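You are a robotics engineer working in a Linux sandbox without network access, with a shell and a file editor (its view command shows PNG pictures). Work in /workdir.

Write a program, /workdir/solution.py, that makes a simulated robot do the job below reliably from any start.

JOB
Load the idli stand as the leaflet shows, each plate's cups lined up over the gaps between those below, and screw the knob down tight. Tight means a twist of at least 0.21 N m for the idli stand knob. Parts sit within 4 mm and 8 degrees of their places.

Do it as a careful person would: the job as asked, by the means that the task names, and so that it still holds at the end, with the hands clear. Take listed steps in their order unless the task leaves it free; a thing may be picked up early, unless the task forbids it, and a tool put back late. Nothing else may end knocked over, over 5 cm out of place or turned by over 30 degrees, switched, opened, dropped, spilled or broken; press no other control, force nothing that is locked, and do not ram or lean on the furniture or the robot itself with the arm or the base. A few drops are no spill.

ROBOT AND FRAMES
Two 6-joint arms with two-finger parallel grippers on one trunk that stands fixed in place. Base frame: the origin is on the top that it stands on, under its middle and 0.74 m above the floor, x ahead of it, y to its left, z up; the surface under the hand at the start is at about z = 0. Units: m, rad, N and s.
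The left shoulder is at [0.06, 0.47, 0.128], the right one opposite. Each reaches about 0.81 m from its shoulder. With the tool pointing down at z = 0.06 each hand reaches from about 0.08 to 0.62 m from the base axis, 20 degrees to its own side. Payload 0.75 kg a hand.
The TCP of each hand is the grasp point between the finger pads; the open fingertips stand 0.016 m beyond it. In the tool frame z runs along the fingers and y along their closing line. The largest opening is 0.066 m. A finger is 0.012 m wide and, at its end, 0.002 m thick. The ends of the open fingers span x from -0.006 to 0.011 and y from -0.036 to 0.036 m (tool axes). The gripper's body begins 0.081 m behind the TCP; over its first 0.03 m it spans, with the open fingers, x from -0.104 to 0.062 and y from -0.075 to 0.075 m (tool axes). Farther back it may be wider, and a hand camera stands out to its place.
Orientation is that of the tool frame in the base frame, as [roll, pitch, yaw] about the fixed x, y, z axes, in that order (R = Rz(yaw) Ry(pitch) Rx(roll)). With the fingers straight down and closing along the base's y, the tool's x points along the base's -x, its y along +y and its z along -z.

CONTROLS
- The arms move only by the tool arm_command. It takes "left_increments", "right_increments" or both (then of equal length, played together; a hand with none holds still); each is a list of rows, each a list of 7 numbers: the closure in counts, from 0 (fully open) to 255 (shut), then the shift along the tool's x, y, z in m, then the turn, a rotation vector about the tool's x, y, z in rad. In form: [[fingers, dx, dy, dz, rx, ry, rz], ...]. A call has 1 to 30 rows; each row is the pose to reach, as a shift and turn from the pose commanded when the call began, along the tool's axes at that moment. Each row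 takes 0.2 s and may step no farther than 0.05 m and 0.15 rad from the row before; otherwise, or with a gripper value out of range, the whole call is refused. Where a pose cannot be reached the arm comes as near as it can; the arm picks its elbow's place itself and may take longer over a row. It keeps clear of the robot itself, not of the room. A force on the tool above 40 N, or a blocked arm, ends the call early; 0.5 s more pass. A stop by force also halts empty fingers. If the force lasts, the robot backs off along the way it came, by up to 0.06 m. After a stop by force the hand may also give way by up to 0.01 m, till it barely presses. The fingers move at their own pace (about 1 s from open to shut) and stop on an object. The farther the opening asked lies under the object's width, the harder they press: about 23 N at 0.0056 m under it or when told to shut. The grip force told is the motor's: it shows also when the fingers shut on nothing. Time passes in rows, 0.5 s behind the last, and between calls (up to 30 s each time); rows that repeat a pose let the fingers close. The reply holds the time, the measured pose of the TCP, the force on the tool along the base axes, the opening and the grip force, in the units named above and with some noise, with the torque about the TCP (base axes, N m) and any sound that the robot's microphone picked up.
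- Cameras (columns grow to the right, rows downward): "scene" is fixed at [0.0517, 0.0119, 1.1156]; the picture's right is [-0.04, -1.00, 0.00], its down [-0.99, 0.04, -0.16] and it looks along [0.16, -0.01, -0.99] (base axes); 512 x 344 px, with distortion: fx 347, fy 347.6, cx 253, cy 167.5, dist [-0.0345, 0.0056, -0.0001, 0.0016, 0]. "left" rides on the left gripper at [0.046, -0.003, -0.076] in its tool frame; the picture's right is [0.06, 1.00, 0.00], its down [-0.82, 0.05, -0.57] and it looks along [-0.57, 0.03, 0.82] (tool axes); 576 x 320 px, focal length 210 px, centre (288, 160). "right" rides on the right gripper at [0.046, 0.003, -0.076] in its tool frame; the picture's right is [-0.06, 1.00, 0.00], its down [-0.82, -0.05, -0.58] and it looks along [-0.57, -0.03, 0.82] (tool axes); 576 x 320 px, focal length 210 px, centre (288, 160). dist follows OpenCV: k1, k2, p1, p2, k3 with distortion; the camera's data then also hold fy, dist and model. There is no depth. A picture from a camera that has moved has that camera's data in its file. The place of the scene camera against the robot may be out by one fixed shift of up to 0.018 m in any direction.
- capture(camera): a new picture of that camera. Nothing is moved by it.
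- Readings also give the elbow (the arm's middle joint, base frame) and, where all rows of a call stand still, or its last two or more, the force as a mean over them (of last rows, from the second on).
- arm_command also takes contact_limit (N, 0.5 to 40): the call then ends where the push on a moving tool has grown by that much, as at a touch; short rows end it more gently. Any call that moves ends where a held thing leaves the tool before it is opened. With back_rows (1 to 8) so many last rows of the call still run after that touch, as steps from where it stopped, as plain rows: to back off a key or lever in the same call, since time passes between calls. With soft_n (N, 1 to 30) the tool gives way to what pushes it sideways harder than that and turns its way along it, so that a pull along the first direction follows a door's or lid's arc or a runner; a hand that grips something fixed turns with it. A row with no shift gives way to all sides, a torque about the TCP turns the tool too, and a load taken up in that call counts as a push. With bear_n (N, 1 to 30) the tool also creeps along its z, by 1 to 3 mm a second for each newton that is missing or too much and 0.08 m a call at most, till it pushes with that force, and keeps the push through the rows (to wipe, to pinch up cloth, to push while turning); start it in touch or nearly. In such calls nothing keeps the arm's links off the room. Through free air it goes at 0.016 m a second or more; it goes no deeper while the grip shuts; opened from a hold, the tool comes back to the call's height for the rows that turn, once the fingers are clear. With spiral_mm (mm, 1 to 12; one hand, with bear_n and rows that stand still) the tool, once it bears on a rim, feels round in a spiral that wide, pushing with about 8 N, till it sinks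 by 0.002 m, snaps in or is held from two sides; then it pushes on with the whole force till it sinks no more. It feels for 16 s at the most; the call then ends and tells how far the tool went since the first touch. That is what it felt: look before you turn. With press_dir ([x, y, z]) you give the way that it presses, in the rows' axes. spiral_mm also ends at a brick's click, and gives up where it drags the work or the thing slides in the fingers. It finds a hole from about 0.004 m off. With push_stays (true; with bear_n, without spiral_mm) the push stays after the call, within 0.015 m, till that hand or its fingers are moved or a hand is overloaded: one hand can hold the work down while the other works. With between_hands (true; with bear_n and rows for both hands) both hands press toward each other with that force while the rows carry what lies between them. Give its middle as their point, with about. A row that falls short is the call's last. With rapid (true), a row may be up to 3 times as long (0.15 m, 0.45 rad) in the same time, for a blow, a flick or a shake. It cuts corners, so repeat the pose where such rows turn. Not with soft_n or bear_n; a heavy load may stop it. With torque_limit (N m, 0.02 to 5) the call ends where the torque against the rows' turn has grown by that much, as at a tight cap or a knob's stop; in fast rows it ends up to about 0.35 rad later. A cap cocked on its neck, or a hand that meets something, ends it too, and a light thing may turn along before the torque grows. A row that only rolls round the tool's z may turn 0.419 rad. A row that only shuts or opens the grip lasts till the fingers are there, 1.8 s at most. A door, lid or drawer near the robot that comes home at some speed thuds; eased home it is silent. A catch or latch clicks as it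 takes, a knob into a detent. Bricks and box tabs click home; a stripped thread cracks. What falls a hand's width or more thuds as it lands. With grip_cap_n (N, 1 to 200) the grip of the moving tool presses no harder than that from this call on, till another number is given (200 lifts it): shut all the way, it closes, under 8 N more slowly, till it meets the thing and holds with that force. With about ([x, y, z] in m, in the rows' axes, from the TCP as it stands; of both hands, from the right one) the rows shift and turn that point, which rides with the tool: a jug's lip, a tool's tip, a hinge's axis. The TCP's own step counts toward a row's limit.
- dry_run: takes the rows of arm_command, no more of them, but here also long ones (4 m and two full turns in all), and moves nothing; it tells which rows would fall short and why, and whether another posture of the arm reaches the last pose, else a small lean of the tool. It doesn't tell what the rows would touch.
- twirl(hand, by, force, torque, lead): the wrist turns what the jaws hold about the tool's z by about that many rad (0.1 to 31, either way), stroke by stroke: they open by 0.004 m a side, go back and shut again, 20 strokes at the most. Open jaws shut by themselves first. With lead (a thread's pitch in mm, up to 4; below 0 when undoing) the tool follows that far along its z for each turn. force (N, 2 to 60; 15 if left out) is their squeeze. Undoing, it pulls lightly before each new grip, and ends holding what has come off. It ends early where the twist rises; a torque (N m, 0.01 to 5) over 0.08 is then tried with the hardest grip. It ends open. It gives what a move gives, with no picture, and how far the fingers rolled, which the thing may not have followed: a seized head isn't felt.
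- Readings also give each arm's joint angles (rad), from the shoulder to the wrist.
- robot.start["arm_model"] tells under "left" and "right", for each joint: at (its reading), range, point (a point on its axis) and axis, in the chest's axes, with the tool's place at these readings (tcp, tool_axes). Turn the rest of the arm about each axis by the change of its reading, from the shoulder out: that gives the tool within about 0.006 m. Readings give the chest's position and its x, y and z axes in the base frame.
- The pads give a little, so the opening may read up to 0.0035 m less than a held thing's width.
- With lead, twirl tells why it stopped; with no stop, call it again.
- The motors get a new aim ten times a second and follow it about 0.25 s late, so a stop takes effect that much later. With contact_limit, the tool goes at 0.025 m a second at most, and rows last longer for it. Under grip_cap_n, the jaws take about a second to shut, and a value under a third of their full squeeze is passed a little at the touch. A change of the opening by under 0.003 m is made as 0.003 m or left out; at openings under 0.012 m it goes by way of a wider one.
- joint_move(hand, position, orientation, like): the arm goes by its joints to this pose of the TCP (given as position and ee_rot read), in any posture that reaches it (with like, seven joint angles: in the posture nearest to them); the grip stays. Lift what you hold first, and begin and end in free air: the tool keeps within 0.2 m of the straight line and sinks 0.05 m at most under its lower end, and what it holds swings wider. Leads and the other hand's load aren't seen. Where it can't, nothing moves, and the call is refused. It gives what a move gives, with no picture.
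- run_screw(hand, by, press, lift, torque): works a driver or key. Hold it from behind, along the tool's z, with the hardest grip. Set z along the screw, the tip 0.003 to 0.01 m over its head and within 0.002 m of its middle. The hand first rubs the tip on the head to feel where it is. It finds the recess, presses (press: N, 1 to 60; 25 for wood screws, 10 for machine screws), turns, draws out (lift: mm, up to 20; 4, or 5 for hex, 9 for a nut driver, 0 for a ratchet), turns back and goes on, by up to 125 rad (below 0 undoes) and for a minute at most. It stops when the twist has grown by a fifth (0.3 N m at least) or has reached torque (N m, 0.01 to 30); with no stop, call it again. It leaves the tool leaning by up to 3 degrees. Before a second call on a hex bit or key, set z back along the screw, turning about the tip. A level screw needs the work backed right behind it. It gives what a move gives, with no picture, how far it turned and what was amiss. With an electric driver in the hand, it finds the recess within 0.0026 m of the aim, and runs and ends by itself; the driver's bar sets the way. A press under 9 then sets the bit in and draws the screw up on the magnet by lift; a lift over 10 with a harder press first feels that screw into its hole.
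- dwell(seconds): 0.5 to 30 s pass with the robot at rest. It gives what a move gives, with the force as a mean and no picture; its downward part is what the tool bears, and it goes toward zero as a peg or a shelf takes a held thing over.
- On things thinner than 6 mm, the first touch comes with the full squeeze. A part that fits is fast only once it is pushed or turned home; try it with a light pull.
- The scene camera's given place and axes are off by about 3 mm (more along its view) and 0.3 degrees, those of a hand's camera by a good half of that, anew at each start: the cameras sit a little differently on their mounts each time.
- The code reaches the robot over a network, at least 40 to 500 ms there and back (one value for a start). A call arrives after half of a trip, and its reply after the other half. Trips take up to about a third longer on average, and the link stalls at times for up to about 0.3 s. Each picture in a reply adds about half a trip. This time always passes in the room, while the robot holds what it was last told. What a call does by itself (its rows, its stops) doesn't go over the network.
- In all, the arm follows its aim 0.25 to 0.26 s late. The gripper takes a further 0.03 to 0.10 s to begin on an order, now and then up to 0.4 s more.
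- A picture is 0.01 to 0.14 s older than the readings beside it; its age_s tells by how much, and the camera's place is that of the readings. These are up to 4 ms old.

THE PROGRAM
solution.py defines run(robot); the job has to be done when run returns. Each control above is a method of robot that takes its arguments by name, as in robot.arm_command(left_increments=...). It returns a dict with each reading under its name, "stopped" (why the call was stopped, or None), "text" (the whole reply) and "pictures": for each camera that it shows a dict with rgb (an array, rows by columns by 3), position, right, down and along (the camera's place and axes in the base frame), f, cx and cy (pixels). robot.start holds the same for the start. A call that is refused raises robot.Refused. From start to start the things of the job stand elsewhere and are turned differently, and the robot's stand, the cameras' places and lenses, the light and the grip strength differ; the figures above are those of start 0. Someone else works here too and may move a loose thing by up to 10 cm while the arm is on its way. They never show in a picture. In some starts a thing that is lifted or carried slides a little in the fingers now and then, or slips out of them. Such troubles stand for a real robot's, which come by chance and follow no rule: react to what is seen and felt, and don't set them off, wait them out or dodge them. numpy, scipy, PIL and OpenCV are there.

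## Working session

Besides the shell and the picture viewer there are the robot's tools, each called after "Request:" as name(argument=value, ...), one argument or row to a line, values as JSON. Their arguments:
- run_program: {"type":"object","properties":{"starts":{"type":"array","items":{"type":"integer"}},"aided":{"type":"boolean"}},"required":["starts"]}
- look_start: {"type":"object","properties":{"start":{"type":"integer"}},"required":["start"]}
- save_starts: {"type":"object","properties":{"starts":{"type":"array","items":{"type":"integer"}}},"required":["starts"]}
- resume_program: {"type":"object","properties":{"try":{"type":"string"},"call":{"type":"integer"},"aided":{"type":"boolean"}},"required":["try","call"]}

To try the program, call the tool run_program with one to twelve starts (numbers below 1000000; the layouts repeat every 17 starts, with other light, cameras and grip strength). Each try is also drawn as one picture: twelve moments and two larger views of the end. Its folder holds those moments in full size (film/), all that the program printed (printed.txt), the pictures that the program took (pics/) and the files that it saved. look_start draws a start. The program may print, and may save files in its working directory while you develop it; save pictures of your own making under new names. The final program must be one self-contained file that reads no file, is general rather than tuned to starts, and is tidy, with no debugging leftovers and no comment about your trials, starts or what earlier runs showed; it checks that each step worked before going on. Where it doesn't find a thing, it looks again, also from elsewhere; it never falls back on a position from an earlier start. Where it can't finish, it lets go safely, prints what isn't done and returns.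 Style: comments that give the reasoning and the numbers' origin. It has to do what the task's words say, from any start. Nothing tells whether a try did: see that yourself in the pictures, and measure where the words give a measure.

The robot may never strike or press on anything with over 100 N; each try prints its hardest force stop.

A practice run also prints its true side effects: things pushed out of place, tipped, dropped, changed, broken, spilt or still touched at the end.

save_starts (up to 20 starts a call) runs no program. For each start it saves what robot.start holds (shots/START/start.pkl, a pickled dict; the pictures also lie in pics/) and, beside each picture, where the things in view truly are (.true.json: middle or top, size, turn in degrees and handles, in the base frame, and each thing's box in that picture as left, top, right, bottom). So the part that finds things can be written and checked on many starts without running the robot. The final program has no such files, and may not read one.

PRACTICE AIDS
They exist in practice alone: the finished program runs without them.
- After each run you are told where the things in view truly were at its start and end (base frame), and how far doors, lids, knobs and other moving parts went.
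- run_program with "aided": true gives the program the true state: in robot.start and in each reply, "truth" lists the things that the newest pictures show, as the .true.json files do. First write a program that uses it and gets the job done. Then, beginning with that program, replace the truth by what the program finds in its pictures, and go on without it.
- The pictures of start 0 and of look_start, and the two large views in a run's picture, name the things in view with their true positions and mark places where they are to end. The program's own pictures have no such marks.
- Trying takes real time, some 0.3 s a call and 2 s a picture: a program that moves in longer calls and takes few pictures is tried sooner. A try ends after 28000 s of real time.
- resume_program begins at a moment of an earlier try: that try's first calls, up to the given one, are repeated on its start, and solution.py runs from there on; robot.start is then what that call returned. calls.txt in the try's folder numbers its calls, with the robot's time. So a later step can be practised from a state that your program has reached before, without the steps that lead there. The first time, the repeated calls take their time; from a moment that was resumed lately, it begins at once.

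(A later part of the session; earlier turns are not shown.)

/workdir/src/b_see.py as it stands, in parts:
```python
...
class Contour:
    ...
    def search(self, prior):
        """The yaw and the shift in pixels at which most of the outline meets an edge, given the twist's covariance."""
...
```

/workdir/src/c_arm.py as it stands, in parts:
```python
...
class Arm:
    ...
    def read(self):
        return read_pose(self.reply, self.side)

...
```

```bash
cd /workdir && cat > dev/stat.py <<'E'
import sys,glob,re
for f in sorted(glob.glob(f'/workdir/runs/{sys.argv[1]}*/trace.txt')):
    L=open(f).read().split('\n'); att=[]; on=False; mis=[]; last=''
    for l in L:
        if 'THREAD' in l: on=True; att.append([l.split()[-1],0])
        elif 'SEAT' in l or 'SCREW' in l or 'MISHAP' in l: on=False
        elif on and ' grip ' in l: att[-1][1]+=1
        if 'TAKE' in l or 'THREAD' in l or 'SEAT' in l or 'SCREW' in l or 'SET_DOWN' in l: last=' '.join(l.split()[2:6])
        if 'MISHAP' in l: mis.append(l.split()[0][1:]+':'+last[:22]+'>'+l.split('MISHAP')[1][1:34])
    tw=[float(l.split()[4]) for l in L if 'STROKE' in l]
    print(f.split('/')[-2],'retries',' '.join(f'L{a}x{(n-1)//2}' for a,n in att if n>3),'| moves',sum('SET_DOWN' in l for l in L),sum('SHIFT_STAND' in l for l in L),'| strokes',len(tw),tw[-2:],mis)
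E
python dev/stat.py 034; python dev/stat.py 033 | cut -c1-110
```

```text
034_start100 retries L9x2 | moves 2 1 | strokes 9 [0.063, 0.3] []
034_start101 retries L6x2 L9x2 | moves 1 1 | strokes 9 [0.067, 0.265] ['248:TAKE 3 right plate>the right arm stopped: stopped in']
034_start103 retries L4x4 L7x4 L8x5 | moves 1 3 | strokes 9 [0.077, 0.275] ['31:TAKE 0 right stand>the stand is not where it was see']
034_start104 retries L5x5 L8x6 | moves 1 1 | strokes 9 [0.062, 0.325] ['146:TAKE 1 left plate>the plate is not where it was see']
034_start105 retries  | moves 0 0 | strokes 9 [0.063, 0.287] []
034_start106 retries L9x2 | moves 0 0 | strokes 9 [0.109, 0.319] ['389:TAKE 7 right plate>the plate is not where it was see']
034_start107 retries L7x6 L8x7 | moves 2 0 | strokes 9 [0.054, 0.29] []
034_start109 retries L4x5 | moves 2 1 | strokes 10 [0.071, 0.273] ['171:TAKE 1 right plate>the plate is not where it was see']
034_start110 retries L6x5 L7x5 | moves 1 0 | strokes 9 [0.027, 0.282] ['585:TAKE 9 right knob>the knob is not where it was seen']
034_start97 retries L8x6 | moves 1 0 | strokes 9 [0.055, 0.32] []
034_start98 retries L2x4 L7x4 | moves 0 1 | strokes 10 [0.187, 0.288] []
034_start99 retries L8x6 | moves 0 0 | strokes 9 [0.065, 0.286] ['420:TAKE 8 left collar>the collar is not where it was se']
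033_start85 retries L6x2 | moves 1 0 | strokes 9 [0.063, 0.266] []
033_start86 retries L0x2 L6x2 | moves 1 1 | strokes 10 [0.137, 0.271] []
033_start87 retries L2x5 L8x7 | moves 1 1 | strokes 9 [0.053, 0.286] []
033_start88 retries L0x4 L2x5 | moves 0 0 | strokes 9 [0.052, 0.271] []
033_start89 retries L9x2 | moves 0 0 | strokes 9 [0.05, 0.291] []
033_start90 retries L1x5 L7x5 L9x6 | moves 4 0 | strokes 10 [0.135, 0.299] []
033_start91 retries L1x3 L2x3 L3x2 | moves 1 1 | strokes 10 [0.144, 0.311] ['359:TAKE 4 right spacer>the right
033_start92 retries  | moves 2 1 | strokes 9 [0.047, 0.277] ['178:TAKE 1 right plate>the plate is not where it
033_start93 retries L3x4 L7x4 | moves 1 0 | strokes 1 [0.024] ['627:SCREW>the knob is not where it was seen', 
033_start94 retries L0x4 L5x4 | moves 0 1 | strokes 9 [0.08, 0.3] []
033_start95 retries L2x2 L8x2 L9x2 | moves 1 2 | strokes 9 [0.049, 0.284] ['93:TAKE 0 right knob>the fingers d
033_start96 retries L7x2 | moves 1 0 | strokes 10 [0.139, 0.309] ['153:TAKE 1 right plate>the right arm stoppe
```

```bash
cd /workdir && cat > dev/t10.py <<'E'
import sys,glob,re,numpy as np
np.set_printoptions(precision=1,suppress=True)
for f in sorted(glob.glob('/workdir/runs/03[34]*/trace.txt')):
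    L=open(f).read().split('\n'); on=False
    for i,l in enumerate(L):
        m=re.search(r'TAKE \d+ (\w+) (\w+)',l)
        if m: side,kind=m[1],m[2]
        if 'THREAD' in l: on=True; lv=l.split()[-1]; seq=[]; ng=0; i0=i
        elif on and ('SEAT' in l or 'SCREW' in l):
            on=False
            if ng>5:
                def pos(s):
                    m=re.search(r'<\w+ \[(.*?), (.*?)\] z([\d.]+)',s); return np.array([float(m[1]),float(m[2]),float(m[3])])*1e3
                first=next(j for j in range(i0+6,i) if ' move ' in L[j] and ' step ' in L[j-1] )
                a,b=pos(L[first-1]),pos(L[i-1]); mv=re.search(r'q \[(.*?)\]',L[first])[1].split(); bearing=float(mv[0])
                d=(a-b)[:2]; u=np.array([np.cos(bearing),np.sin(bearing)])
                print(f.split('/')[-2][4:],'L'+lv,side[0],'x%d'%((ng-1)//2),'first-true',d,'radial %.1f tang %.1f'%(d@u,d@[-u[1],u[0]]),'z %.0f'%a[2],'miss',re.search(r'miss \[(.*?)\]',L[first-1])[1],'q',' '.join(mv[1:]),L[i0].split()[0])
        elif on and ' grip ' in l: ng+=1
E
python dev/t10.py
```

```text
start87 L2 r x5 first-true [1. 0.] radial 0.5 tang -0.9 z 160 miss 0.12 0.16 1.77 q 0.5 1.17 0.1 0.89 -0.05 [207
start87 L8 l x7 first-true [-1.  1.] radial -1.4 tang -0.4 z 161 miss  0.03 -0.73  2.95 q 0.34 1.44 0.03 0.8 -0. [562
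start88 L0 l x4 first-true [ 0. -2.] radial 1.8 tang -0.8 z 160 miss -1.31 -0.6   1.7  q 0.63 1. -0.2 1.02 0.55 [46
start88 L2 l x5 first-true [ 2. -1.] radial 1.6 tang 1.6 z 161 miss -0.44 -0.76  1.57 q 0.59 1.07 0.08 0.92 -0.02 [186
start90 L1 r x5 first-true [2. 2.] radial 2.7 tang -0.8 z 147 miss -0.67  0.21  2.67 q 0.59 1.06 0.37 1.15 -1.04 [222
start90 L7 r x5 first-true [2. 1.] radial 1.6 tang -1.6 z 148 miss -0.9   0.11  3.02 q 0.49 1.22 -0.11 0.89 0. [573
start90 L9 l x6 first-true [1. 3.] radial -2.4 tang 2.1 z 162 miss -0.34  0.15  2.8  q 0.58 0.96 -0.01 1.59 0.04 [713
start91 L1 r x3 first-true [4. 3.] radial 4.1 tang -2.8 z 149 miss 0.7  1.3  2.09 q 0.44 1.25 -0.47 1.12 0.93 [154
start91 L2 l x3 first-true [ 1. -2.] radial 2.2 tang 0.0 z 161 miss  0.59 -0.59  1.53 q 0.47 1.23 -0.03 0.86 -0.03 [226
start93 L3 l x4 first-true [ 1. -2.] radial 2.2 tang -0.2 z 149 miss -0.01  0.15  2.81 q 0.64 0.97 -0.14 1. 0.18 [220
start93 L7 l x4 first-true [ 2. -2.] radial 2.6 tang 1.1 z 148 miss -0.02 -0.2   1.6  q 0.75 0.78 0.35 1.24 -0.86 [459
start94 L0 l x4 first-true [ 0. -1.] radial 0.7 tang -0.7 z 161 miss -0.43 -0.18  2.51 q 0.42 1.31 -0.39 0.97 0.79 [67
start94 L5 l x4 first-true [ 3. -4.] radial 5.0 tang -0.1 z 148 miss  0.51 -1.79  3.29 q 0.39 1.35 -0.19 0.87 0.39 [357
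start103 L4 l x4 first-true [ 2. -2.] radial 2.7 tang 1.0 z 161 miss -0.63 -0.99  2.87 q 0.59 1.06 0.09 0.9 -0.08 [394
start103 L7 l x4 first-true [ 4. -2.] radial 3.6 tang 2.7 z 148 miss  1.06 -1.3   4.02 q 0.59 1.07 0. 0.92 0.1 [581
start103 L8 l x5 first-true [4. 0.] radial 1.8 tang 3.6 z 162 miss  1.73 -1.28  2.66 q 0.59 1.05 -0.01 0.94 0.13 [657
start104 L5 l x5 first-true [ 4. -1.] radial 2.9 tang 2.9 z 149 miss  1.73 -1.55  4.55 q 0.37 1.38 -0.07 0.86 0.2 [393
start104 L8 l x6 first-true [0. 0.] radial 0.0 tang 0.0 z 160 miss -0.71 -1.21  1.55 q 0.37 1.38 0.03 0.85 -0.01 [593
start107 L7 r x6 first-true [1. 1.] radial 1.3 tang -0.6 z 148 miss -0.11  0.15  2.3  q 0.49 1.22 -0.13 0.88 0.03 [464
start107 L8 l x7 first-true [-1.  2.] radial -2.2 tang -0.2 z 161 miss  0.83 -1.23  2.48 q 0.21 1.59 0.11 0.77 -0.18 [582
start109 L4 r x5 first-true [2. 1.] radial 1.9 tang -1.3 z 161 miss  0.76 -0.08  1.61 q 0.35 1.4 0. 0.84 0.07 [372
start110 L6 r x5 first-true [2. 0.] radial 1.2 tang -1.6 z 160 miss  0.08 -0.53  1.64 q 0.35 1.4 0.12 0.84 -0.1 [380
start110 L7 r x5 first-true [2. 3.] radial 3.6 tang 0.2 z 137 miss 0.23 0.98 2.47 q 0.38 1.33 0.18 0.94 -0.28 [469
start97 L8 l x6 first-true [0. 3.] radial -2.7 tang 1.3 z 162 miss -0.65  0.56  2.66 q 0.64 0.97 0.07 1.01 -0.1 [462
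start98 L2 l x4 first-true [ 3. -3.] radial 4.0 tang 1.3 z 162 miss  1.25 -1.41  4.12 q 0.49 1.21 -0.05 0.89 0.09 [167
start98 L7 l x4 first-true [ 0. -2.] radial 1.8 tang -0.9 z 148 miss -1.07 -0.99  2.68 q 0.48 1.22 -0.03 0.9 0.06 [435
start99 L8 l x6 first-true [1. 2.] radial -1.0 tang 2.0 z 160 miss -1.01 -0.77  2.34 q 0.38 1.37 -0.07 0.85 0.1 [466
```

```bash
cd /workdir; ls; ls runs | tail -5; wc -l src/*.py; cat dev/build.sh
```

```text
__pycache__
dev
pics
runs
shots
solution.py
src
start0
v
034_start109
034_start110
034_start97
034_start98
034_start99
   15 src/0_doc.py
  205 src/a_geom.py
  363 src/b_see.py
  208 src/c_arm.py
  104 src/d_find.py
  127 src/e_plan.py
  170 src/f_scene.py
  562 src/g_job.py
 1754 total
#!/bin/bash
# build.sh [extra files...]: dev build; build.sh final: clean build
cd /workdir
if [ "$1" = final ]; then cat src/[0a-y]_*.py > solution.py; else cat src/[0a-y]_*.py "$@" dev/wrap.py > solution.py; fi
python -m py_compile solution.py && wc -l solution.py
```

```bash
cd /workdir; cat src/0_doc.py src/a_geom.py src/b_see.py
```

```text
"""Loads the idli stand: four times a spacer and a plate, then the collar, then the knob, screwed tight.

Each plate is turned an eighth of a turn from the one below, which puts its four cups over the gaps.

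The bores leave the rod well under a millimetre of play, while the hands' read poses are millimetres and
degrees off. So every move rests on the hand cameras:

- `World` fits the parts' outlines to each picture, and so learns both where they are and how the arms err.
- `Arm` moves a hand to a true pose, making up for those errors and for the joints' friction.
- `Scene` finds the things, and notices when one is no longer where it was.
- `Job` picks the next step from what is known, does it and checks it. After a `Mishap` (a slip, a drop, a
  thing moved by someone else) it empties the hands, looks for everything again and goes on from there.

Poses are 4 x 4 matrices in the base frame; units are m, rad and N.
"""
import copy
from collections import Counter, namedtuple
from itertools import product

import cv2
import numpy as np

MM = 1e-3
DEG = np.pi / 180
UP = np.array([0.0, 0.0, 1.0])
QUARTER = np.pi / 2
ALL_ROUND = np.arange(24) * 15 * DEG

# ---------------------------------------------------------------- the parts
# Sizes measured in close-up pictures. A part's frame lies on its axis, at the
# level where it would touch the table.
HEIGHT = {"spacer": 17 * MM, "collar": 9 * MM, "plate": 27 * MM, "knob": 26 * MM, "stand": 162 * MM}
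RADIUS = {"spacer": 9.5 * MM, "collar": 14.2 * MM, "plate": 83 * MM, "knob": 16.4 * MM, "stand": 60.3 * MM}
HUB_RADIUS = 10 * MM
SHEET = 14 * MM           # top of a plate's sheet, and of the batter
CUP_RING, CUP_RADIUS = 46.6 * MM, 28.5 * MM
BORE, CHAMFER = 4.3 * MM, 1.0 * MM
FOOT = 3.6 * MM           # thickness of the stand's disc
ROD_RADIUS, THREAD_RADIUS, THREAD_LENGTH = 3.7 * MM, 4.0 * MM, 14 * MM
COUNTERBORE = 5.5 * MM    # the knob slips this far over the rod before its thread begins
# The parts that can topple when they fall: their profiles (radius, height), the height of their thickest part's middle,
# and the tilts at which they come to rest. The knob has a head, a neck and a brass end; at 58 degrees it leans on that.
PROFILE = {"spacer": np.array([[9.5, 0], [9.5, 17]]) * MM,
           "knob": np.array([[9.5, 0], [10, 2.7], [10, 9], [15.9, 11], [15.9, 22.8], [13, 26]]) * MM}
MIDDLE = {"spacer": 8.5 * MM, "knob": 17 * MM}
TILTS = {"spacer": (QUARTER,), "knob": (58 * DEG, QUARTER, 138 * DEG, np.pi)}


# ----------------------------------------------------------------- geometry
def turn(vector):
    return cv2.Rodrigues(np.asarray(vector, float))[0]


def turn_vector(matrix):
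    sine = 0.5 * np.array([matrix[2, 1] - matrix[1, 2], matrix[0, 2] - matrix[2, 0], matrix[1, 0] - matrix[0, 1]])
    size = np.linalg.norm(sine)
    return sine * np.arctan2(size, (np.trace(matrix) - 1) / 2) / max(size, 1e-12)


def frame(position=(0, 0, 0), axes=None):
    pose = np.eye(4)
    pose[:3, 3] = position
    if axes is not None:
        pose[:3, :3] = axes
    return pose


def twist(six):
    """Pose from a shift and a rotation vector."""
    return frame(six[:3], turn(six[3:]))


def spin(axis, angle):
    return frame(axes=turn(np.eye(3)[axis] * angle))


def inverse(pose):
    return frame(-pose[:3, :3].T @ pose[:3, 3], pose[:3, :3].T)


def squared_up(pose):
    """The nearest pose with exactly square axes; rounding errors would otherwise grow from step to step."""
    left, _, right = np.linalg.svd(pose[:3, :3])
    return frame(pose[:3, 3], left @ right)


def alike(pose, other):
    step = inverse(pose) @ other
    return np.linalg.norm(step[:3, 3]) < 15 * MM and np.linalg.norm(turn_vector(step[:3, :3])) < 0.2


def carry(pose, points):
    return points @ pose[:3, :3].T + pose[:3, 3]


def shifted(pose, shift):
    return frame(shift) @ pose


def adjoint(pose):
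    """Takes a small twist given in `pose`'s frame into the frame that `pose` is given in."""
    out = np.zeros((6, 6))
    out[:3, :3] = out[3:, 3:] = pose[:3, :3]
    out[:3, 3:] = np.cross(pose[:3, 3], pose[:3, :3].T).T
    return out


def wrap(angle, period=2 * np.pi):
    return (angle + period / 2) % period - period / 2


def unit(angle):
    angle = np.asarray(angle, float)
    return np.stack([np.cos(angle), np.sin(angle), 0 * angle], -1)


def attitude(heading, lean):
    """Tool axes with the fingers leaning from straight down toward `heading`, the camera behind them."""
    return (spin(2, heading) @ spin(1, np.pi - lean))[:3, :3]


def upright(place, yaw):
    return frame(place, turn(UP * yaw))


def resting(kind, tilt):
    """The pose of a part with its top tilted toward x, as it rests on the table with its middle over the origin."""
    if not tilt:
        return frame()
    height = max(radius * np.sin(tilt) + (MIDDLE[kind] - z) * np.cos(tilt) for radius, z in PROFILE[kind])
    return frame(UP * height) @ spin(1, tilt) @ frame(-UP * MIDDLE[kind])


def heading_of(tool):
    return np.arctan2(-tool[0, 1], tool[1, 1])


def yaw_of(pose):
    return np.arctan2(pose[1, 0], pose[0, 0])


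def read_pose(reply, side):
    roll, pitch, yaw = reply[side + "_ee_rot"]
    return frame(reply[side + "_position"]) @ spin(2, yaw) @ spin(1, pitch) @ spin(0, roll)


def camera_pose(picture):
    axes = np.column_stack([picture["right"], picture["down"], picture["along"]])
    return squared_up(frame(picture["position"], axes))


# --------------------------------------------------------------- arm model
class Chain:
    """Kinematics of one arm: as its motors read it, and as it truly is for given error terms."""

    AXES = (2, 1, 1, 2, 1, 2)
    # Spreads of the error terms. The joints' zero offsets make up the stated
    # 2 to 6 degrees; the mount's spread is the stated one.
    SPREAD = np.concatenate([
        [0.012, 0.012, 0.015, 0.03, 0.03, 0.03],          # joint zeros
        [0.003] * 3 + [0.008] * 3,                        # foot of the arm
        ([0.0004] * 3 + [0.0015] * 3) * 5,                # links
        [0.0015] * 3 + [0.004] * 3,                       # camera mount
        [0.02] * 4,                                       # sag under its own weight, rad per m of lever
        [0.01] * 4,                                       # more sag under a plate
    ])

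    def __init__(self, start, side):
        model = start["arm_model"][side]
        points = np.array(model["point"]) + start["chest position"]
        tcp = np.array(model["tcp"]) + start["chest position"]
        self.shoulder = points[1]
        self.upper = np.linalg.norm(points[3] - points[1])
        self.fore = np.linalg.norm(points[5] - points[3])
        self.hand = np.linalg.norm(tcp - points[5])
        self.mount = inverse(read_pose(start, side)) @ camera_pose(start["pictures"][side])

    def to_wrist(self, pose):
        return pose[:3, 3] - self.hand * pose[:3, 2] - self.shoulder

    def drawn_in(self, pose, span):
        """The pose, shifted level toward the shoulder if its wrist is farther from that than `span`."""
        x, y, z = self.to_wrist(pose)
        return shifted(pose, np.array([x, y, 0]) * min(np.sqrt(span ** 2 - z ** 2) / np.hypot(x, y) - 1, 0))

    def joints(self, pose):
        """Bearing, upper arm's slope, elbow's bend (0 is straight), forearm roll, wrist bend, hand roll."""
        to_wrist = self.to_wrist(pose)
        span = np.linalg.norm(to_wrist)
        cosine = (span ** 2 - self.upper ** 2 - self.fore ** 2) / (2 * self.upper * self.fore)
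        elbow = np.arccos(np.clip(cosine, -1, 1))
        bearing = np.arctan2(to_wrist[1], to_wrist[0])
        slope = np.arccos(to_wrist[2] / span) - np.arctan2(self.fore * np.sin(elbow),
                                                           self.upper + self.fore * np.cos(elbow))
        wrist = (turn(UP * bearing) @ turn([0, slope + elbow, 0])).T @ pose[:3, :3]
        return np.array([bearing, slope, elbow, np.arctan2(wrist[1, 2], wrist[0, 2]),
                         np.arccos(np.clip(wrist[2, 2], -1, 1)), np.arctan2(wrist[2, 1], -wrist[2, 0])])

    def links(self, angles, faults=np.zeros((6, 6))):
        """The frame ahead of each joint, then the tool's."""
        pose, out = frame(self.shoulder), []
        for axis, angle, fault, length in zip(self.AXES, angles, faults, (0, self.upper, self.fore, 0, 0, self.hand)):
            out.append(pose @ twist(fault))
            pose = out[-1] @ spin(axis, angle) @ frame(UP * length)
        return out + [pose]

    def true(self, read, errors, load):
        """True tool and camera poses for a read pose, and the camera's twist (base frame) per error term."""
        angles = self.joints(read)
        weight_at = read[:3, 3] - 0.1 * read[:3, 2]
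        levers = np.zeros((6, 8))
        for j, link in enumerate(self.links(angles)[1:5], 1):
            for k, point in ((j - 1, weight_at), (j + 3, read[:3, 3])):
                levers[j, k] = -np.cross(link[:3, self.AXES[j]], point - link[:3, 3])[2]
        levers[:, 4:] *= load
        links = self.links(angles + errors[:6] + levers @ errors[48:], errors[6:42].reshape(6, 6))
        camera = links[6] @ self.mount @ twist(errors[42:48])
        moves = [adjoint(link) for link in links[:6]]
        by_joint = np.column_stack([move[:, 3 + axis] for move, axis in zip(moves, self.AXES)])
        return links[6], camera, np.hstack([by_joint, *moves, adjoint(camera), by_joint @ levers])


# ----------------------------------------------------------------- pictures
# Corners of one finger in the tool frame: x, distance outward from its pad, z.
FINGER = np.array([[-4.5, 0, 16.5], [8, 0, 16.5], [-4.5, 3, 16.5], [8, 3, 16.5], [29, 0, -50], [27, 16, -45],
                   [-18, 0, -66], [-18, 25, -66], [36, 0, -66], [36, 25, -60]]) * MM


class View:
    """One picture of a hand camera, with the pose that the motors read for it."""

    def __init__(self, picture, side, chain, width, load):
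        self.side, self.load = side, load
        self.read = camera_pose(picture) @ inverse(chain.mount)
        self.focal = picture["f"]
        self.centre = np.array([picture["cx"], picture["cy"]]) - 0.5
        # The square root evens out the grain between dark and bright areas.
        self.colour = cv2.GaussianBlur(np.sqrt(picture["rgb"].astype(np.float32) / 255), (0, 0), 0.6)
        self.gray = self.colour.mean(axis=2)
        self.red = 2 * (self.colour[..., 0] - self.colour[..., 1])
        self.free = np.zeros(self.gray.shape, np.uint8)
        self.free[3:-3, 3:-3] = 1
        for sign in (-1, 1):
            corners = (FINGER + [0, width / 2, 0]) * [1, sign, 1]
            pixels = self.project(carry(inverse(chain.mount), corners)).astype(np.int32)
            cv2.fillConvexPoly(self.free, cv2.convexHull(pixels), 0)
        self.free = cv2.erode(self.free, np.ones((7, 7), np.uint8))
        self.blinds = []     # discs that hide what is behind them: (pose in the camera's frame, radius)

    def project(self, points):
        pixels = points[..., :2] / np.maximum(points[..., 2:], 5 * MM) * self.focal + self.centre
        return np.clip(pixels, -1e4, 1e4)

    def sees(self, points):
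        pixels = self.project(points)
        seen = (points[..., 2] > 0.02) & (sample(self.free, pixels, cv2.INTER_NEAREST) > 0)
        for disc, radius in self.blinds:
            middle, normal = disc[:3, 3], disc[:3, 2]
            share = (middle @ normal) / (points @ normal + 1e-9)
            inside = np.linalg.norm(points * share[..., None] - middle, axis=-1) < radius
            seen &= ~(inside & (share > 0) & (share < 1) & (abs((points - middle) @ normal) > 6 * MM))
        return seen


def sample(image, pixels, how=cv2.INTER_LINEAR):
    grid = pixels.astype(np.float32).reshape(-1, pixels.shape[-2], 2)
    return cv2.remap(image, grid, None, how).reshape(pixels.shape[:-1] + image.shape[2:])


def outline(thing, eye, focal):
    """Points on the edges that a part shows to an eye: rows of place, direction, outward direction, polarity.

    Polarity 1 means brighter inside, -1 darker inside, 0 either way.
    """
    kind, covered, mounted, rows = thing.kind, thing.covered, thing.mounted, []

    def circle(radius, z, polarity, half=0, at=(0, 0, 0)):
        to_eye = eye - at - UP * z
        count = int(np.clip(2 * np.pi * radius * focal / np.linalg.norm(to_eye) / 3.5, 10, 56))
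        out = unit(np.arctan2(to_eye[1], to_eye[0]) + (np.arange(count) + 0.5) * 2 * np.pi / count)
        out = out[half * (out @ to_eye - radius) >= 0]      # half: 1 the near side, -1 the far side
        rows.append(np.column_stack([out * radius + at + UP * z, np.cross(UP, out), out, np.full(len(out), polarity)]))

    def flanks(radius, low, high, polarity):
        away = np.hypot(eye[0], eye[1])
        if away < 2 * radius or high <= low:
            return
        count = int(np.clip((high - low) * away * focal / np.sum((eye - UP * high) ** 2) / 3.5, 2, 24))
        for sign in (-1, 1):
            out = unit(np.arctan2(eye[1], eye[0]) + sign * np.arccos(radius / away))
            rows.append(np.array([[*(out * radius + UP * z), *UP, *out, polarity]
                                  for z in np.linspace(low, high, count)]))

    def bore(top):
        circle(BORE + CHAMFER, top, -1, 1)
        if not mounted:
            circle(BORE, top - CHAMFER, -1, -1)

    radius, top = RADIUS[kind], HEIGHT[kind]
    close = np.linalg.norm(eye - UP * top) < 0.2     # from farther off the small edges blur into each other
    if thing.tilt or thing.doubtful and kind == "knob":
        # Its silhouette: what of its profile's circles and flanks does not have the part itself behind it.
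        profile = PROFILE[kind][kind == "knob":]     # brass shows only against the red
        for (radius, z), (next_radius, next_z) in zip(profile, np.roll(profile, -1, axis=0)):
            circle(radius, z, 1)
            if radius == next_radius:
                flanks(radius, z + 2 * MM, next_z - 2 * MM, 1)
        if kind == "knob" and eye[2] > top:
            circle(*profile[-1], 0, 1)
        elif kind == "knob" and eye[2] < 0:
            circle(*profile[0], -1, 1)
            circle(*PROFILE[kind][0], -1, -1)
        edges = np.vstack(rows)
        rays = edges[:, :3] + np.linspace(-0.03, 0.03, 61)[:, None, None] * (eye - edges[:, :3]) / np.linalg.norm(eye)
        solid = np.interp(rays[..., 2], *PROFILE[kind].T[::-1], 0, 0) - 0.3 * MM
        backed = np.any(np.hypot(rays[..., 0], rays[..., 1]) < solid, axis=0)
        return edges[close & (backed == (edges[:, 9] < 1))]
    if kind == "plate":
        for cup in unit(np.arange(4) * QUARTER):
            circle(CUP_RADIUS, SHEET, 1, at=cup * CUP_RING)
        circle(radius, SHEET, 1, -1)
        if close and not covered:
            bore(top)
            circle(HUB_RADIUS, top, 0, -1)
            flanks(HUB_RADIUS, SHEET + 2 * MM, top - 2 * MM, 0)
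    elif kind == "stand":
        if covered < 40 * MM:
            circle(radius, FOOT, 1)
        flanks(THREAD_RADIUS, max(covered, top - THREAD_LENGTH) + MM, top - 2 * MM, 0)
        flanks(ROD_RADIUS, max(covered + 6 * MM, top - 0.07), top - THREAD_LENGTH - 3 * MM, 0)
    elif kind == "knob":
        # Eight lobes; this is their mean radius, and that of the flat top.
        circle(14.55 * MM, top - 1.5 * MM, 1, -1)
        circle(15.05 * MM, 9.5 * MM, 1, 1)
        flanks(15.8 * MM, 11 * MM, top - 4 * MM, 1)
    elif not covered:
        # Steel is brighter than the table, but may be darker than a plate behind it.
        if close or not mounted:
            circle(radius, top, not mounted, -1)
            circle(radius - 0.2 * MM, top, not mounted, 1)
        if close:
            bore(top)
            flanks(radius, 2 * MM, top - 2 * MM, 0)
            circle(radius, 0, 0, 1)
    return np.vstack(rows) if rows else np.zeros((0, 10))


class Contour:
    """A part's outline laid over a picture, for a pose given in the camera's frame."""

    def __init__(self, view, thing, pose):
        self.view, self.kind, self.pose = view, thing.kind, pose
        self.image = view.red if thing.kind == "knob" else view.gray
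        rows = outline(thing, inverse(pose)[:3, 3], view.focal)
        self.total = len(rows)
        self.rows = rows[view.sees(carry(pose, rows[:, :3]))] if len(rows) else rows
        self.support = 0.0     # the share of these points that have found an edge
        self.needed = 0.4 if thing.kind == "stand" else 0.5
        # The knob's lobes stand a millimetre out of the circle that is taken for it. In pixels:
        self.rough = (thing.kind == "knob") * round(2 * MM * view.focal / np.linalg.norm(pose[:3, 3])) / 2
        if thing.kind == "plate" and np.linalg.norm(pose[:3, 3]) < 0.17:
            self.needed = 0.3     # from so near, the glare of the cups' walls reverses many edges

    def lay(self, motion):
        """Pixels, outward normals, and the pixels moved along those per unit of twist."""
        pose = self.pose @ twist(motion)
        points = carry(pose, self.rows[:, :3])
        pixels = self.view.project(points)
        along, out = (self.view.project(points + 1e-5 * directions @ pose[:3, :3].T) - pixels
                      for directions in (self.rows[:, 3:6], self.rows[:, 6:9]))
        normals = along[:, ::-1] * [1, -1] / (np.linalg.norm(along, axis=1, keepdims=True) + 1e-12)
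        normals *= np.sign(np.sum(normals * out, axis=1, keepdims=True))
        slope = np.column_stack([normals, -np.sum(normals * points[:, :2], axis=1) / points[:, 2]])
        slope = slope * self.view.focal / points[:, 2:] @ pose[:3, :3]
        return pixels, normals, np.hstack([slope, np.cross(self.rows[:, :3], slope)])

    def steps(self, pixels, normals, half):
        """Brightness step across each edge point, signed so that the expected one is positive."""
        step = sample(self.image, pixels - half * normals) - sample(self.image, pixels + half * normals)
        return np.where(self.rows[:, 9] == 0, abs(step), step * self.rows[:, 9])

    def search(self, prior):
        """The yaw and the shift in pixels at which most of the outline meets an edge, given the twist's covariance."""
        slopes, yaws = self.lay(np.zeros(6))[2], [0.0]
        if self.kind == "plate":
            # Steps of 0.04 rad move a cup by under 2 mm.
            yaws = 0.04 * np.array(sorted(range(-5, 6), key=abs)[:1 + 2 * int(2.5 * np.sqrt(prior[5, 5]) / 0.04)])
        reach = np.clip(2.5 * np.sqrt(np.einsum("ni,ij,nj->n", slopes, prior, slopes).max()), 2, 28)
        ticks = np.arange(-np.ceil(reach), np.ceil(reach) + 1)
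        shifts = np.stack(np.meshgrid(ticks, ticks), -1).reshape(-1, 1, 2)
        found = []
        for yaw in yaws:
            pixels, normals, _ = self.lay(np.eye(6)[5] * yaw)
            # Capped, so that one glaring edge cannot outvote many faint ones.
            scores = np.tanh(self.steps(pixels + shifts, normals, 1.2) / 0.1).mean(axis=1)
            scores -= 0.1 * np.sum(shifts[:, 0] ** 2, axis=1) / reach ** 2
            found.append((yaw, shifts[scores.argmax(), 0], scores.max()))
        return max(found, key=lambda option: option[2])[:2]

    def edges(self, pixels, normals, reach):
        """Distance along each normal to the best edge within `reach` pixels, and whether there is one."""
        ticks = np.arange(-reach - 0.5, reach + 0.6, 0.5)
        steps = self.steps(pixels + ticks[:, None, None] * normals, normals, 0.8)
        peaks = (steps[1:-1] >= steps[:-2]) & (steps[1:-1] > steps[2:]) & (steps[1:-1] > 0.018)
        rank = peaks * np.sqrt(abs(steps[1:-1])) * np.exp(-(ticks[1:-1, None] / reach) ** 2)
        best, index = rank.argmax(axis=0) + 1, np.arange(len(pixels))
        before, peak, after = (steps[best + k, index] for k in (-1, 0, 1))
        fine = np.clip(0.25 * (before - after) / np.minimum(before - 2 * peak + after, -1e-6), -0.25, 0.25)
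        return ticks[best] + fine, rank.max(axis=0) > 0


def align(contours, prior):
    """Twists that bring the contours onto the picture's edges, given their joint covariance.

    Returns the twists and their covariance, and leaves with each contour the
    share of its points that found an edge.
    """
    count = len(contours)
    motion, stiffness = np.zeros((count, 6)), np.linalg.inv(prior)
    motion[:, 5], shifts = zip(*(contour.search(prior[6 * k:6 * k + 6, 6 * k:6 * k + 6])
                                 for k, contour in enumerate(contours)))
    for reach, tolerance in ((3, 2.0), (3, 1.2), (2, 0.8), (2, 0.7), (1.5, 0.7)):
        targets = []
        for k, contour in enumerate(contours):
            pixels, normals, _ = contour.lay(motion[k])
            distance, found = contour.edges(pixels + shifts[k], normals, reach + contour.rough)
            targets.append((pixels + shifts[k] + normals * distance[:, None], found))
            contour.support = np.mean(found & (abs(distance) < 1.0 + contour.rough))
        for step in range(3):
            information, pull = stiffness.copy(), -stiffness @ motion.ravel()
            for k, (contour, (target, found)) in enumerate(zip(contours, targets)):
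                pixels, normals, slopes = contour.lay(motion[k])
                miss = np.sum((target - pixels) * normals, axis=1)
                # One pixel per point: three times the scatter, as the errors along an edge go together.
                scale = tolerance + contour.rough + (0 if step else np.linalg.norm(shifts[k]))
                weight = found / (1 + (miss / scale) ** 2)
                if contour.kind == "knob":
                    weight = weight / 4
                information[6 * k:6 * k + 6, 6 * k:6 * k + 6] += slopes.T @ (slopes * weight[:, None])
                pull[6 * k:6 * k + 6] += slopes.T @ (weight * miss)
            motion += np.linalg.solve(information, pull).reshape(count, 6)
        shifts = np.zeros((count, 2))
    return motion.ravel(), np.linalg.inv(information)


def refit(view, thing, pose, tool):
    """A held part's pose in the camera's frame, found from its last one, and the share of its outline that fits.

    `tool` is given in that frame too.
    """
    view.blinds = []
    # A knob's outline is much the same at any small tilt, and its lobes make it a poor gauge of distance.
    # So its height in the fingers, which tells whether it is on the rod, is changed only on good evidence.
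    tilts = thing.kind != "knob"
    usual = np.repeat([1.2 * MM, 0.02], 3) if tilts else np.array([1.2 * MM, 1.2 * MM, 0.4 * MM, 0.001, 0.001, 0.001])

    def fit(start, spreads):
        for spread in spreads:
            contour = Contour(view, thing, start)
            if len(contour.rows) < 8:
                return 0.0, start
            start = start @ twist(align([contour], np.diag(usual * spread) ** 2)[0])
        return contour.support, start

    near = fit(pose, (1.0, 0.5))
    # It may have slid along the pads, or swung between them. A wide search can be misled, so it has to win clearly.
    pads = tool @ frame(UP * 8 * MM)
    starts = [pads @ spin(1, swing * DEG) @ inverse(pads) @ pose for swing in ((0, -7, 7, -15, 15) if tilts else (0,))]
    far = max((fit(start, (3.0, 1.0, 0.5)) for start in starts), key=lambda option: option[0])
    return far if far[0] > near[0] + 0.15 else near


# ---------------------------------------------------------------- the world
class Thing:
    def __init__(self, kind, index):
        self.kind, self.index = kind, index     # index: where its x, y, z and yaw stand in the state
        self.covered = 0.0                      # other parts hide its rod or its hub up to this height
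        self.mounted = False                    # whether the rod passes through its bore
        self.tilt = 0.0                         # if it has toppled: toward its yaw
        self.doubtful = False                   # whether it takes a close look to tell that
        self.misses = 0                         # pictures in a row that should have shown it and didn't


class World:
    """Kalman filter over both arms' error terms and the places of the things.

    The read pose of a hand is degrees off, but in a way that a few constant
    terms describe. Every picture of things of known size on the flat table
    refines those terms along with the places.
    """

    def __init__(self, chains):
        self.chains, size = chains, len(Chain.SPREAD)
        self.terms = {side: slice(k * size, (k + 1) * size) for k, side in enumerate(chains)}
        self.mean = np.zeros(size * len(chains))
        self.cov = np.diag(np.tile(Chain.SPREAD, len(chains)) ** 2)
        self.things = []

    def add(self, kind, place, spread, on=None):
        self.things.append(Thing(kind, len(self.mean)))
        self.mean, self.cov = np.pad(self.mean, (0, 4)), np.pad(self.cov, (0, 4))
        self.put(self.things[-1], place, spread, on)
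        return self.things[-1]

    def put(self, thing, place, spread, on=None):
        """Sets a thing's x, y, z and yaw anew; with `on`, its x and y go with those of that thing."""
        own = slice(thing.index, thing.index + 4)
        keep = np.eye(len(self.mean))
        keep[own] = 0
        if on:
            keep[thing.index:thing.index + 2, on.index:on.index + 2] = np.eye(2)
        self.mean[own] = place
        self.cov = keep @ self.cov @ keep.T
        self.cov[own, own] += np.diag(np.square(spread))

    def loosen(self, things, spread):
        """Allows for the things having moved, together, by about this x, y, z and yaw."""
        for axis, amount in enumerate(spread):
            where = [thing.index + axis for thing in things]
            self.cov[np.ix_(where, where)] += amount ** 2

    def place(self, thing):
        return self.mean[thing.index:thing.index + 3].copy()

    def yaw(self, thing):
        return self.mean[thing.index + 3]

    def foot(self, thing):
        return upright(self.place(thing), self.yaw(thing))

    def pose(self, thing):
        return self.foot(thing) @ resting(thing.kind, thing.tilt)

    def turn_to(self, thing, yaw):
        self.mean[thing.index + 3] = yaw

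    def all(self, kind):
        return [thing for thing in self.things if thing.kind == kind]

    def apart(self, thing, place):
        return np.linalg.norm((self.place(thing) - place)[:2])

    def true(self, side, read, load):
        return self.chains[side].true(read, self.mean[self.terms[side]], load)

    def camera(self, view):
        return self.true(view.side, view.read, view.load)[1]

    def observe(self, view, things):
        """Takes in a picture. Returns the things that it confirms, and those that it should show but doesn't."""
        _, camera, by_term = self.true(view.side, view.read, view.load)
        missed, entries = [], []
        for thing in things:
            pose = inverse(camera) @ self.pose(thing)
            contour = Contour(view, thing, pose)
            height = (camera[2, 3] - self.place(thing)[2] - SHEET) / np.linalg.norm(pose[:3, 3])
            # Far or grazing views add bias rather than knowledge.
            fair = thing.kind == "stand" or height > 0.2 and len(contour.rows) >= 0.3 * contour.total
            if fair and len(contour.rows) >= 8 and np.linalg.norm(pose[:3, 3]) < 0.6:
                entries.append((thing, contour))
        while entries:
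            gain = np.zeros((6 * len(entries), len(self.mean)))
            by_camera = np.vstack([-adjoint(inverse(contour.pose)) for _, contour in entries])
            gain[:, self.terms[view.side]] = by_camera @ adjoint(inverse(camera)) @ by_term
            for k, (thing, _) in enumerate(entries):
                by_place = adjoint(inverse(self.pose(thing)) @ frame(self.place(thing)))
                gain[6 * k:6 * k + 6, thing.index:thing.index + 4] = by_place[:, [0, 1, 2, 5]]
            # What the terms leave unexplained in a camera's pose, and the bias of one outline's fit.
            stray = np.diag(np.repeat([0.25 * MM, 0.0012], 3) ** 2)
            bias = np.diag(np.tile(np.repeat([0.2 * MM, 0.002], 3), len(entries)) ** 2)
            prior = gain @ self.cov @ gain.T + by_camera @ stray @ by_camera.T + bias
            motion, posterior = align([contour for _, contour in entries], prior)
            worst = min(entries, key=lambda entry: entry[1].support - entry[1].needed)
            if worst[1].support < worst[1].needed:
                entries.remove(worst)
                missed.append(worst[0])
                continue
            blend = np.linalg.solve(prior, gain @ self.cov).T
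            self.mean = self.mean + blend @ motion
            self.cov = self.cov - blend @ (prior - posterior) @ blend.T
            self.cov = (self.cov + self.cov.T) / 2
            break
        return [thing for thing, _ in entries], missed
```

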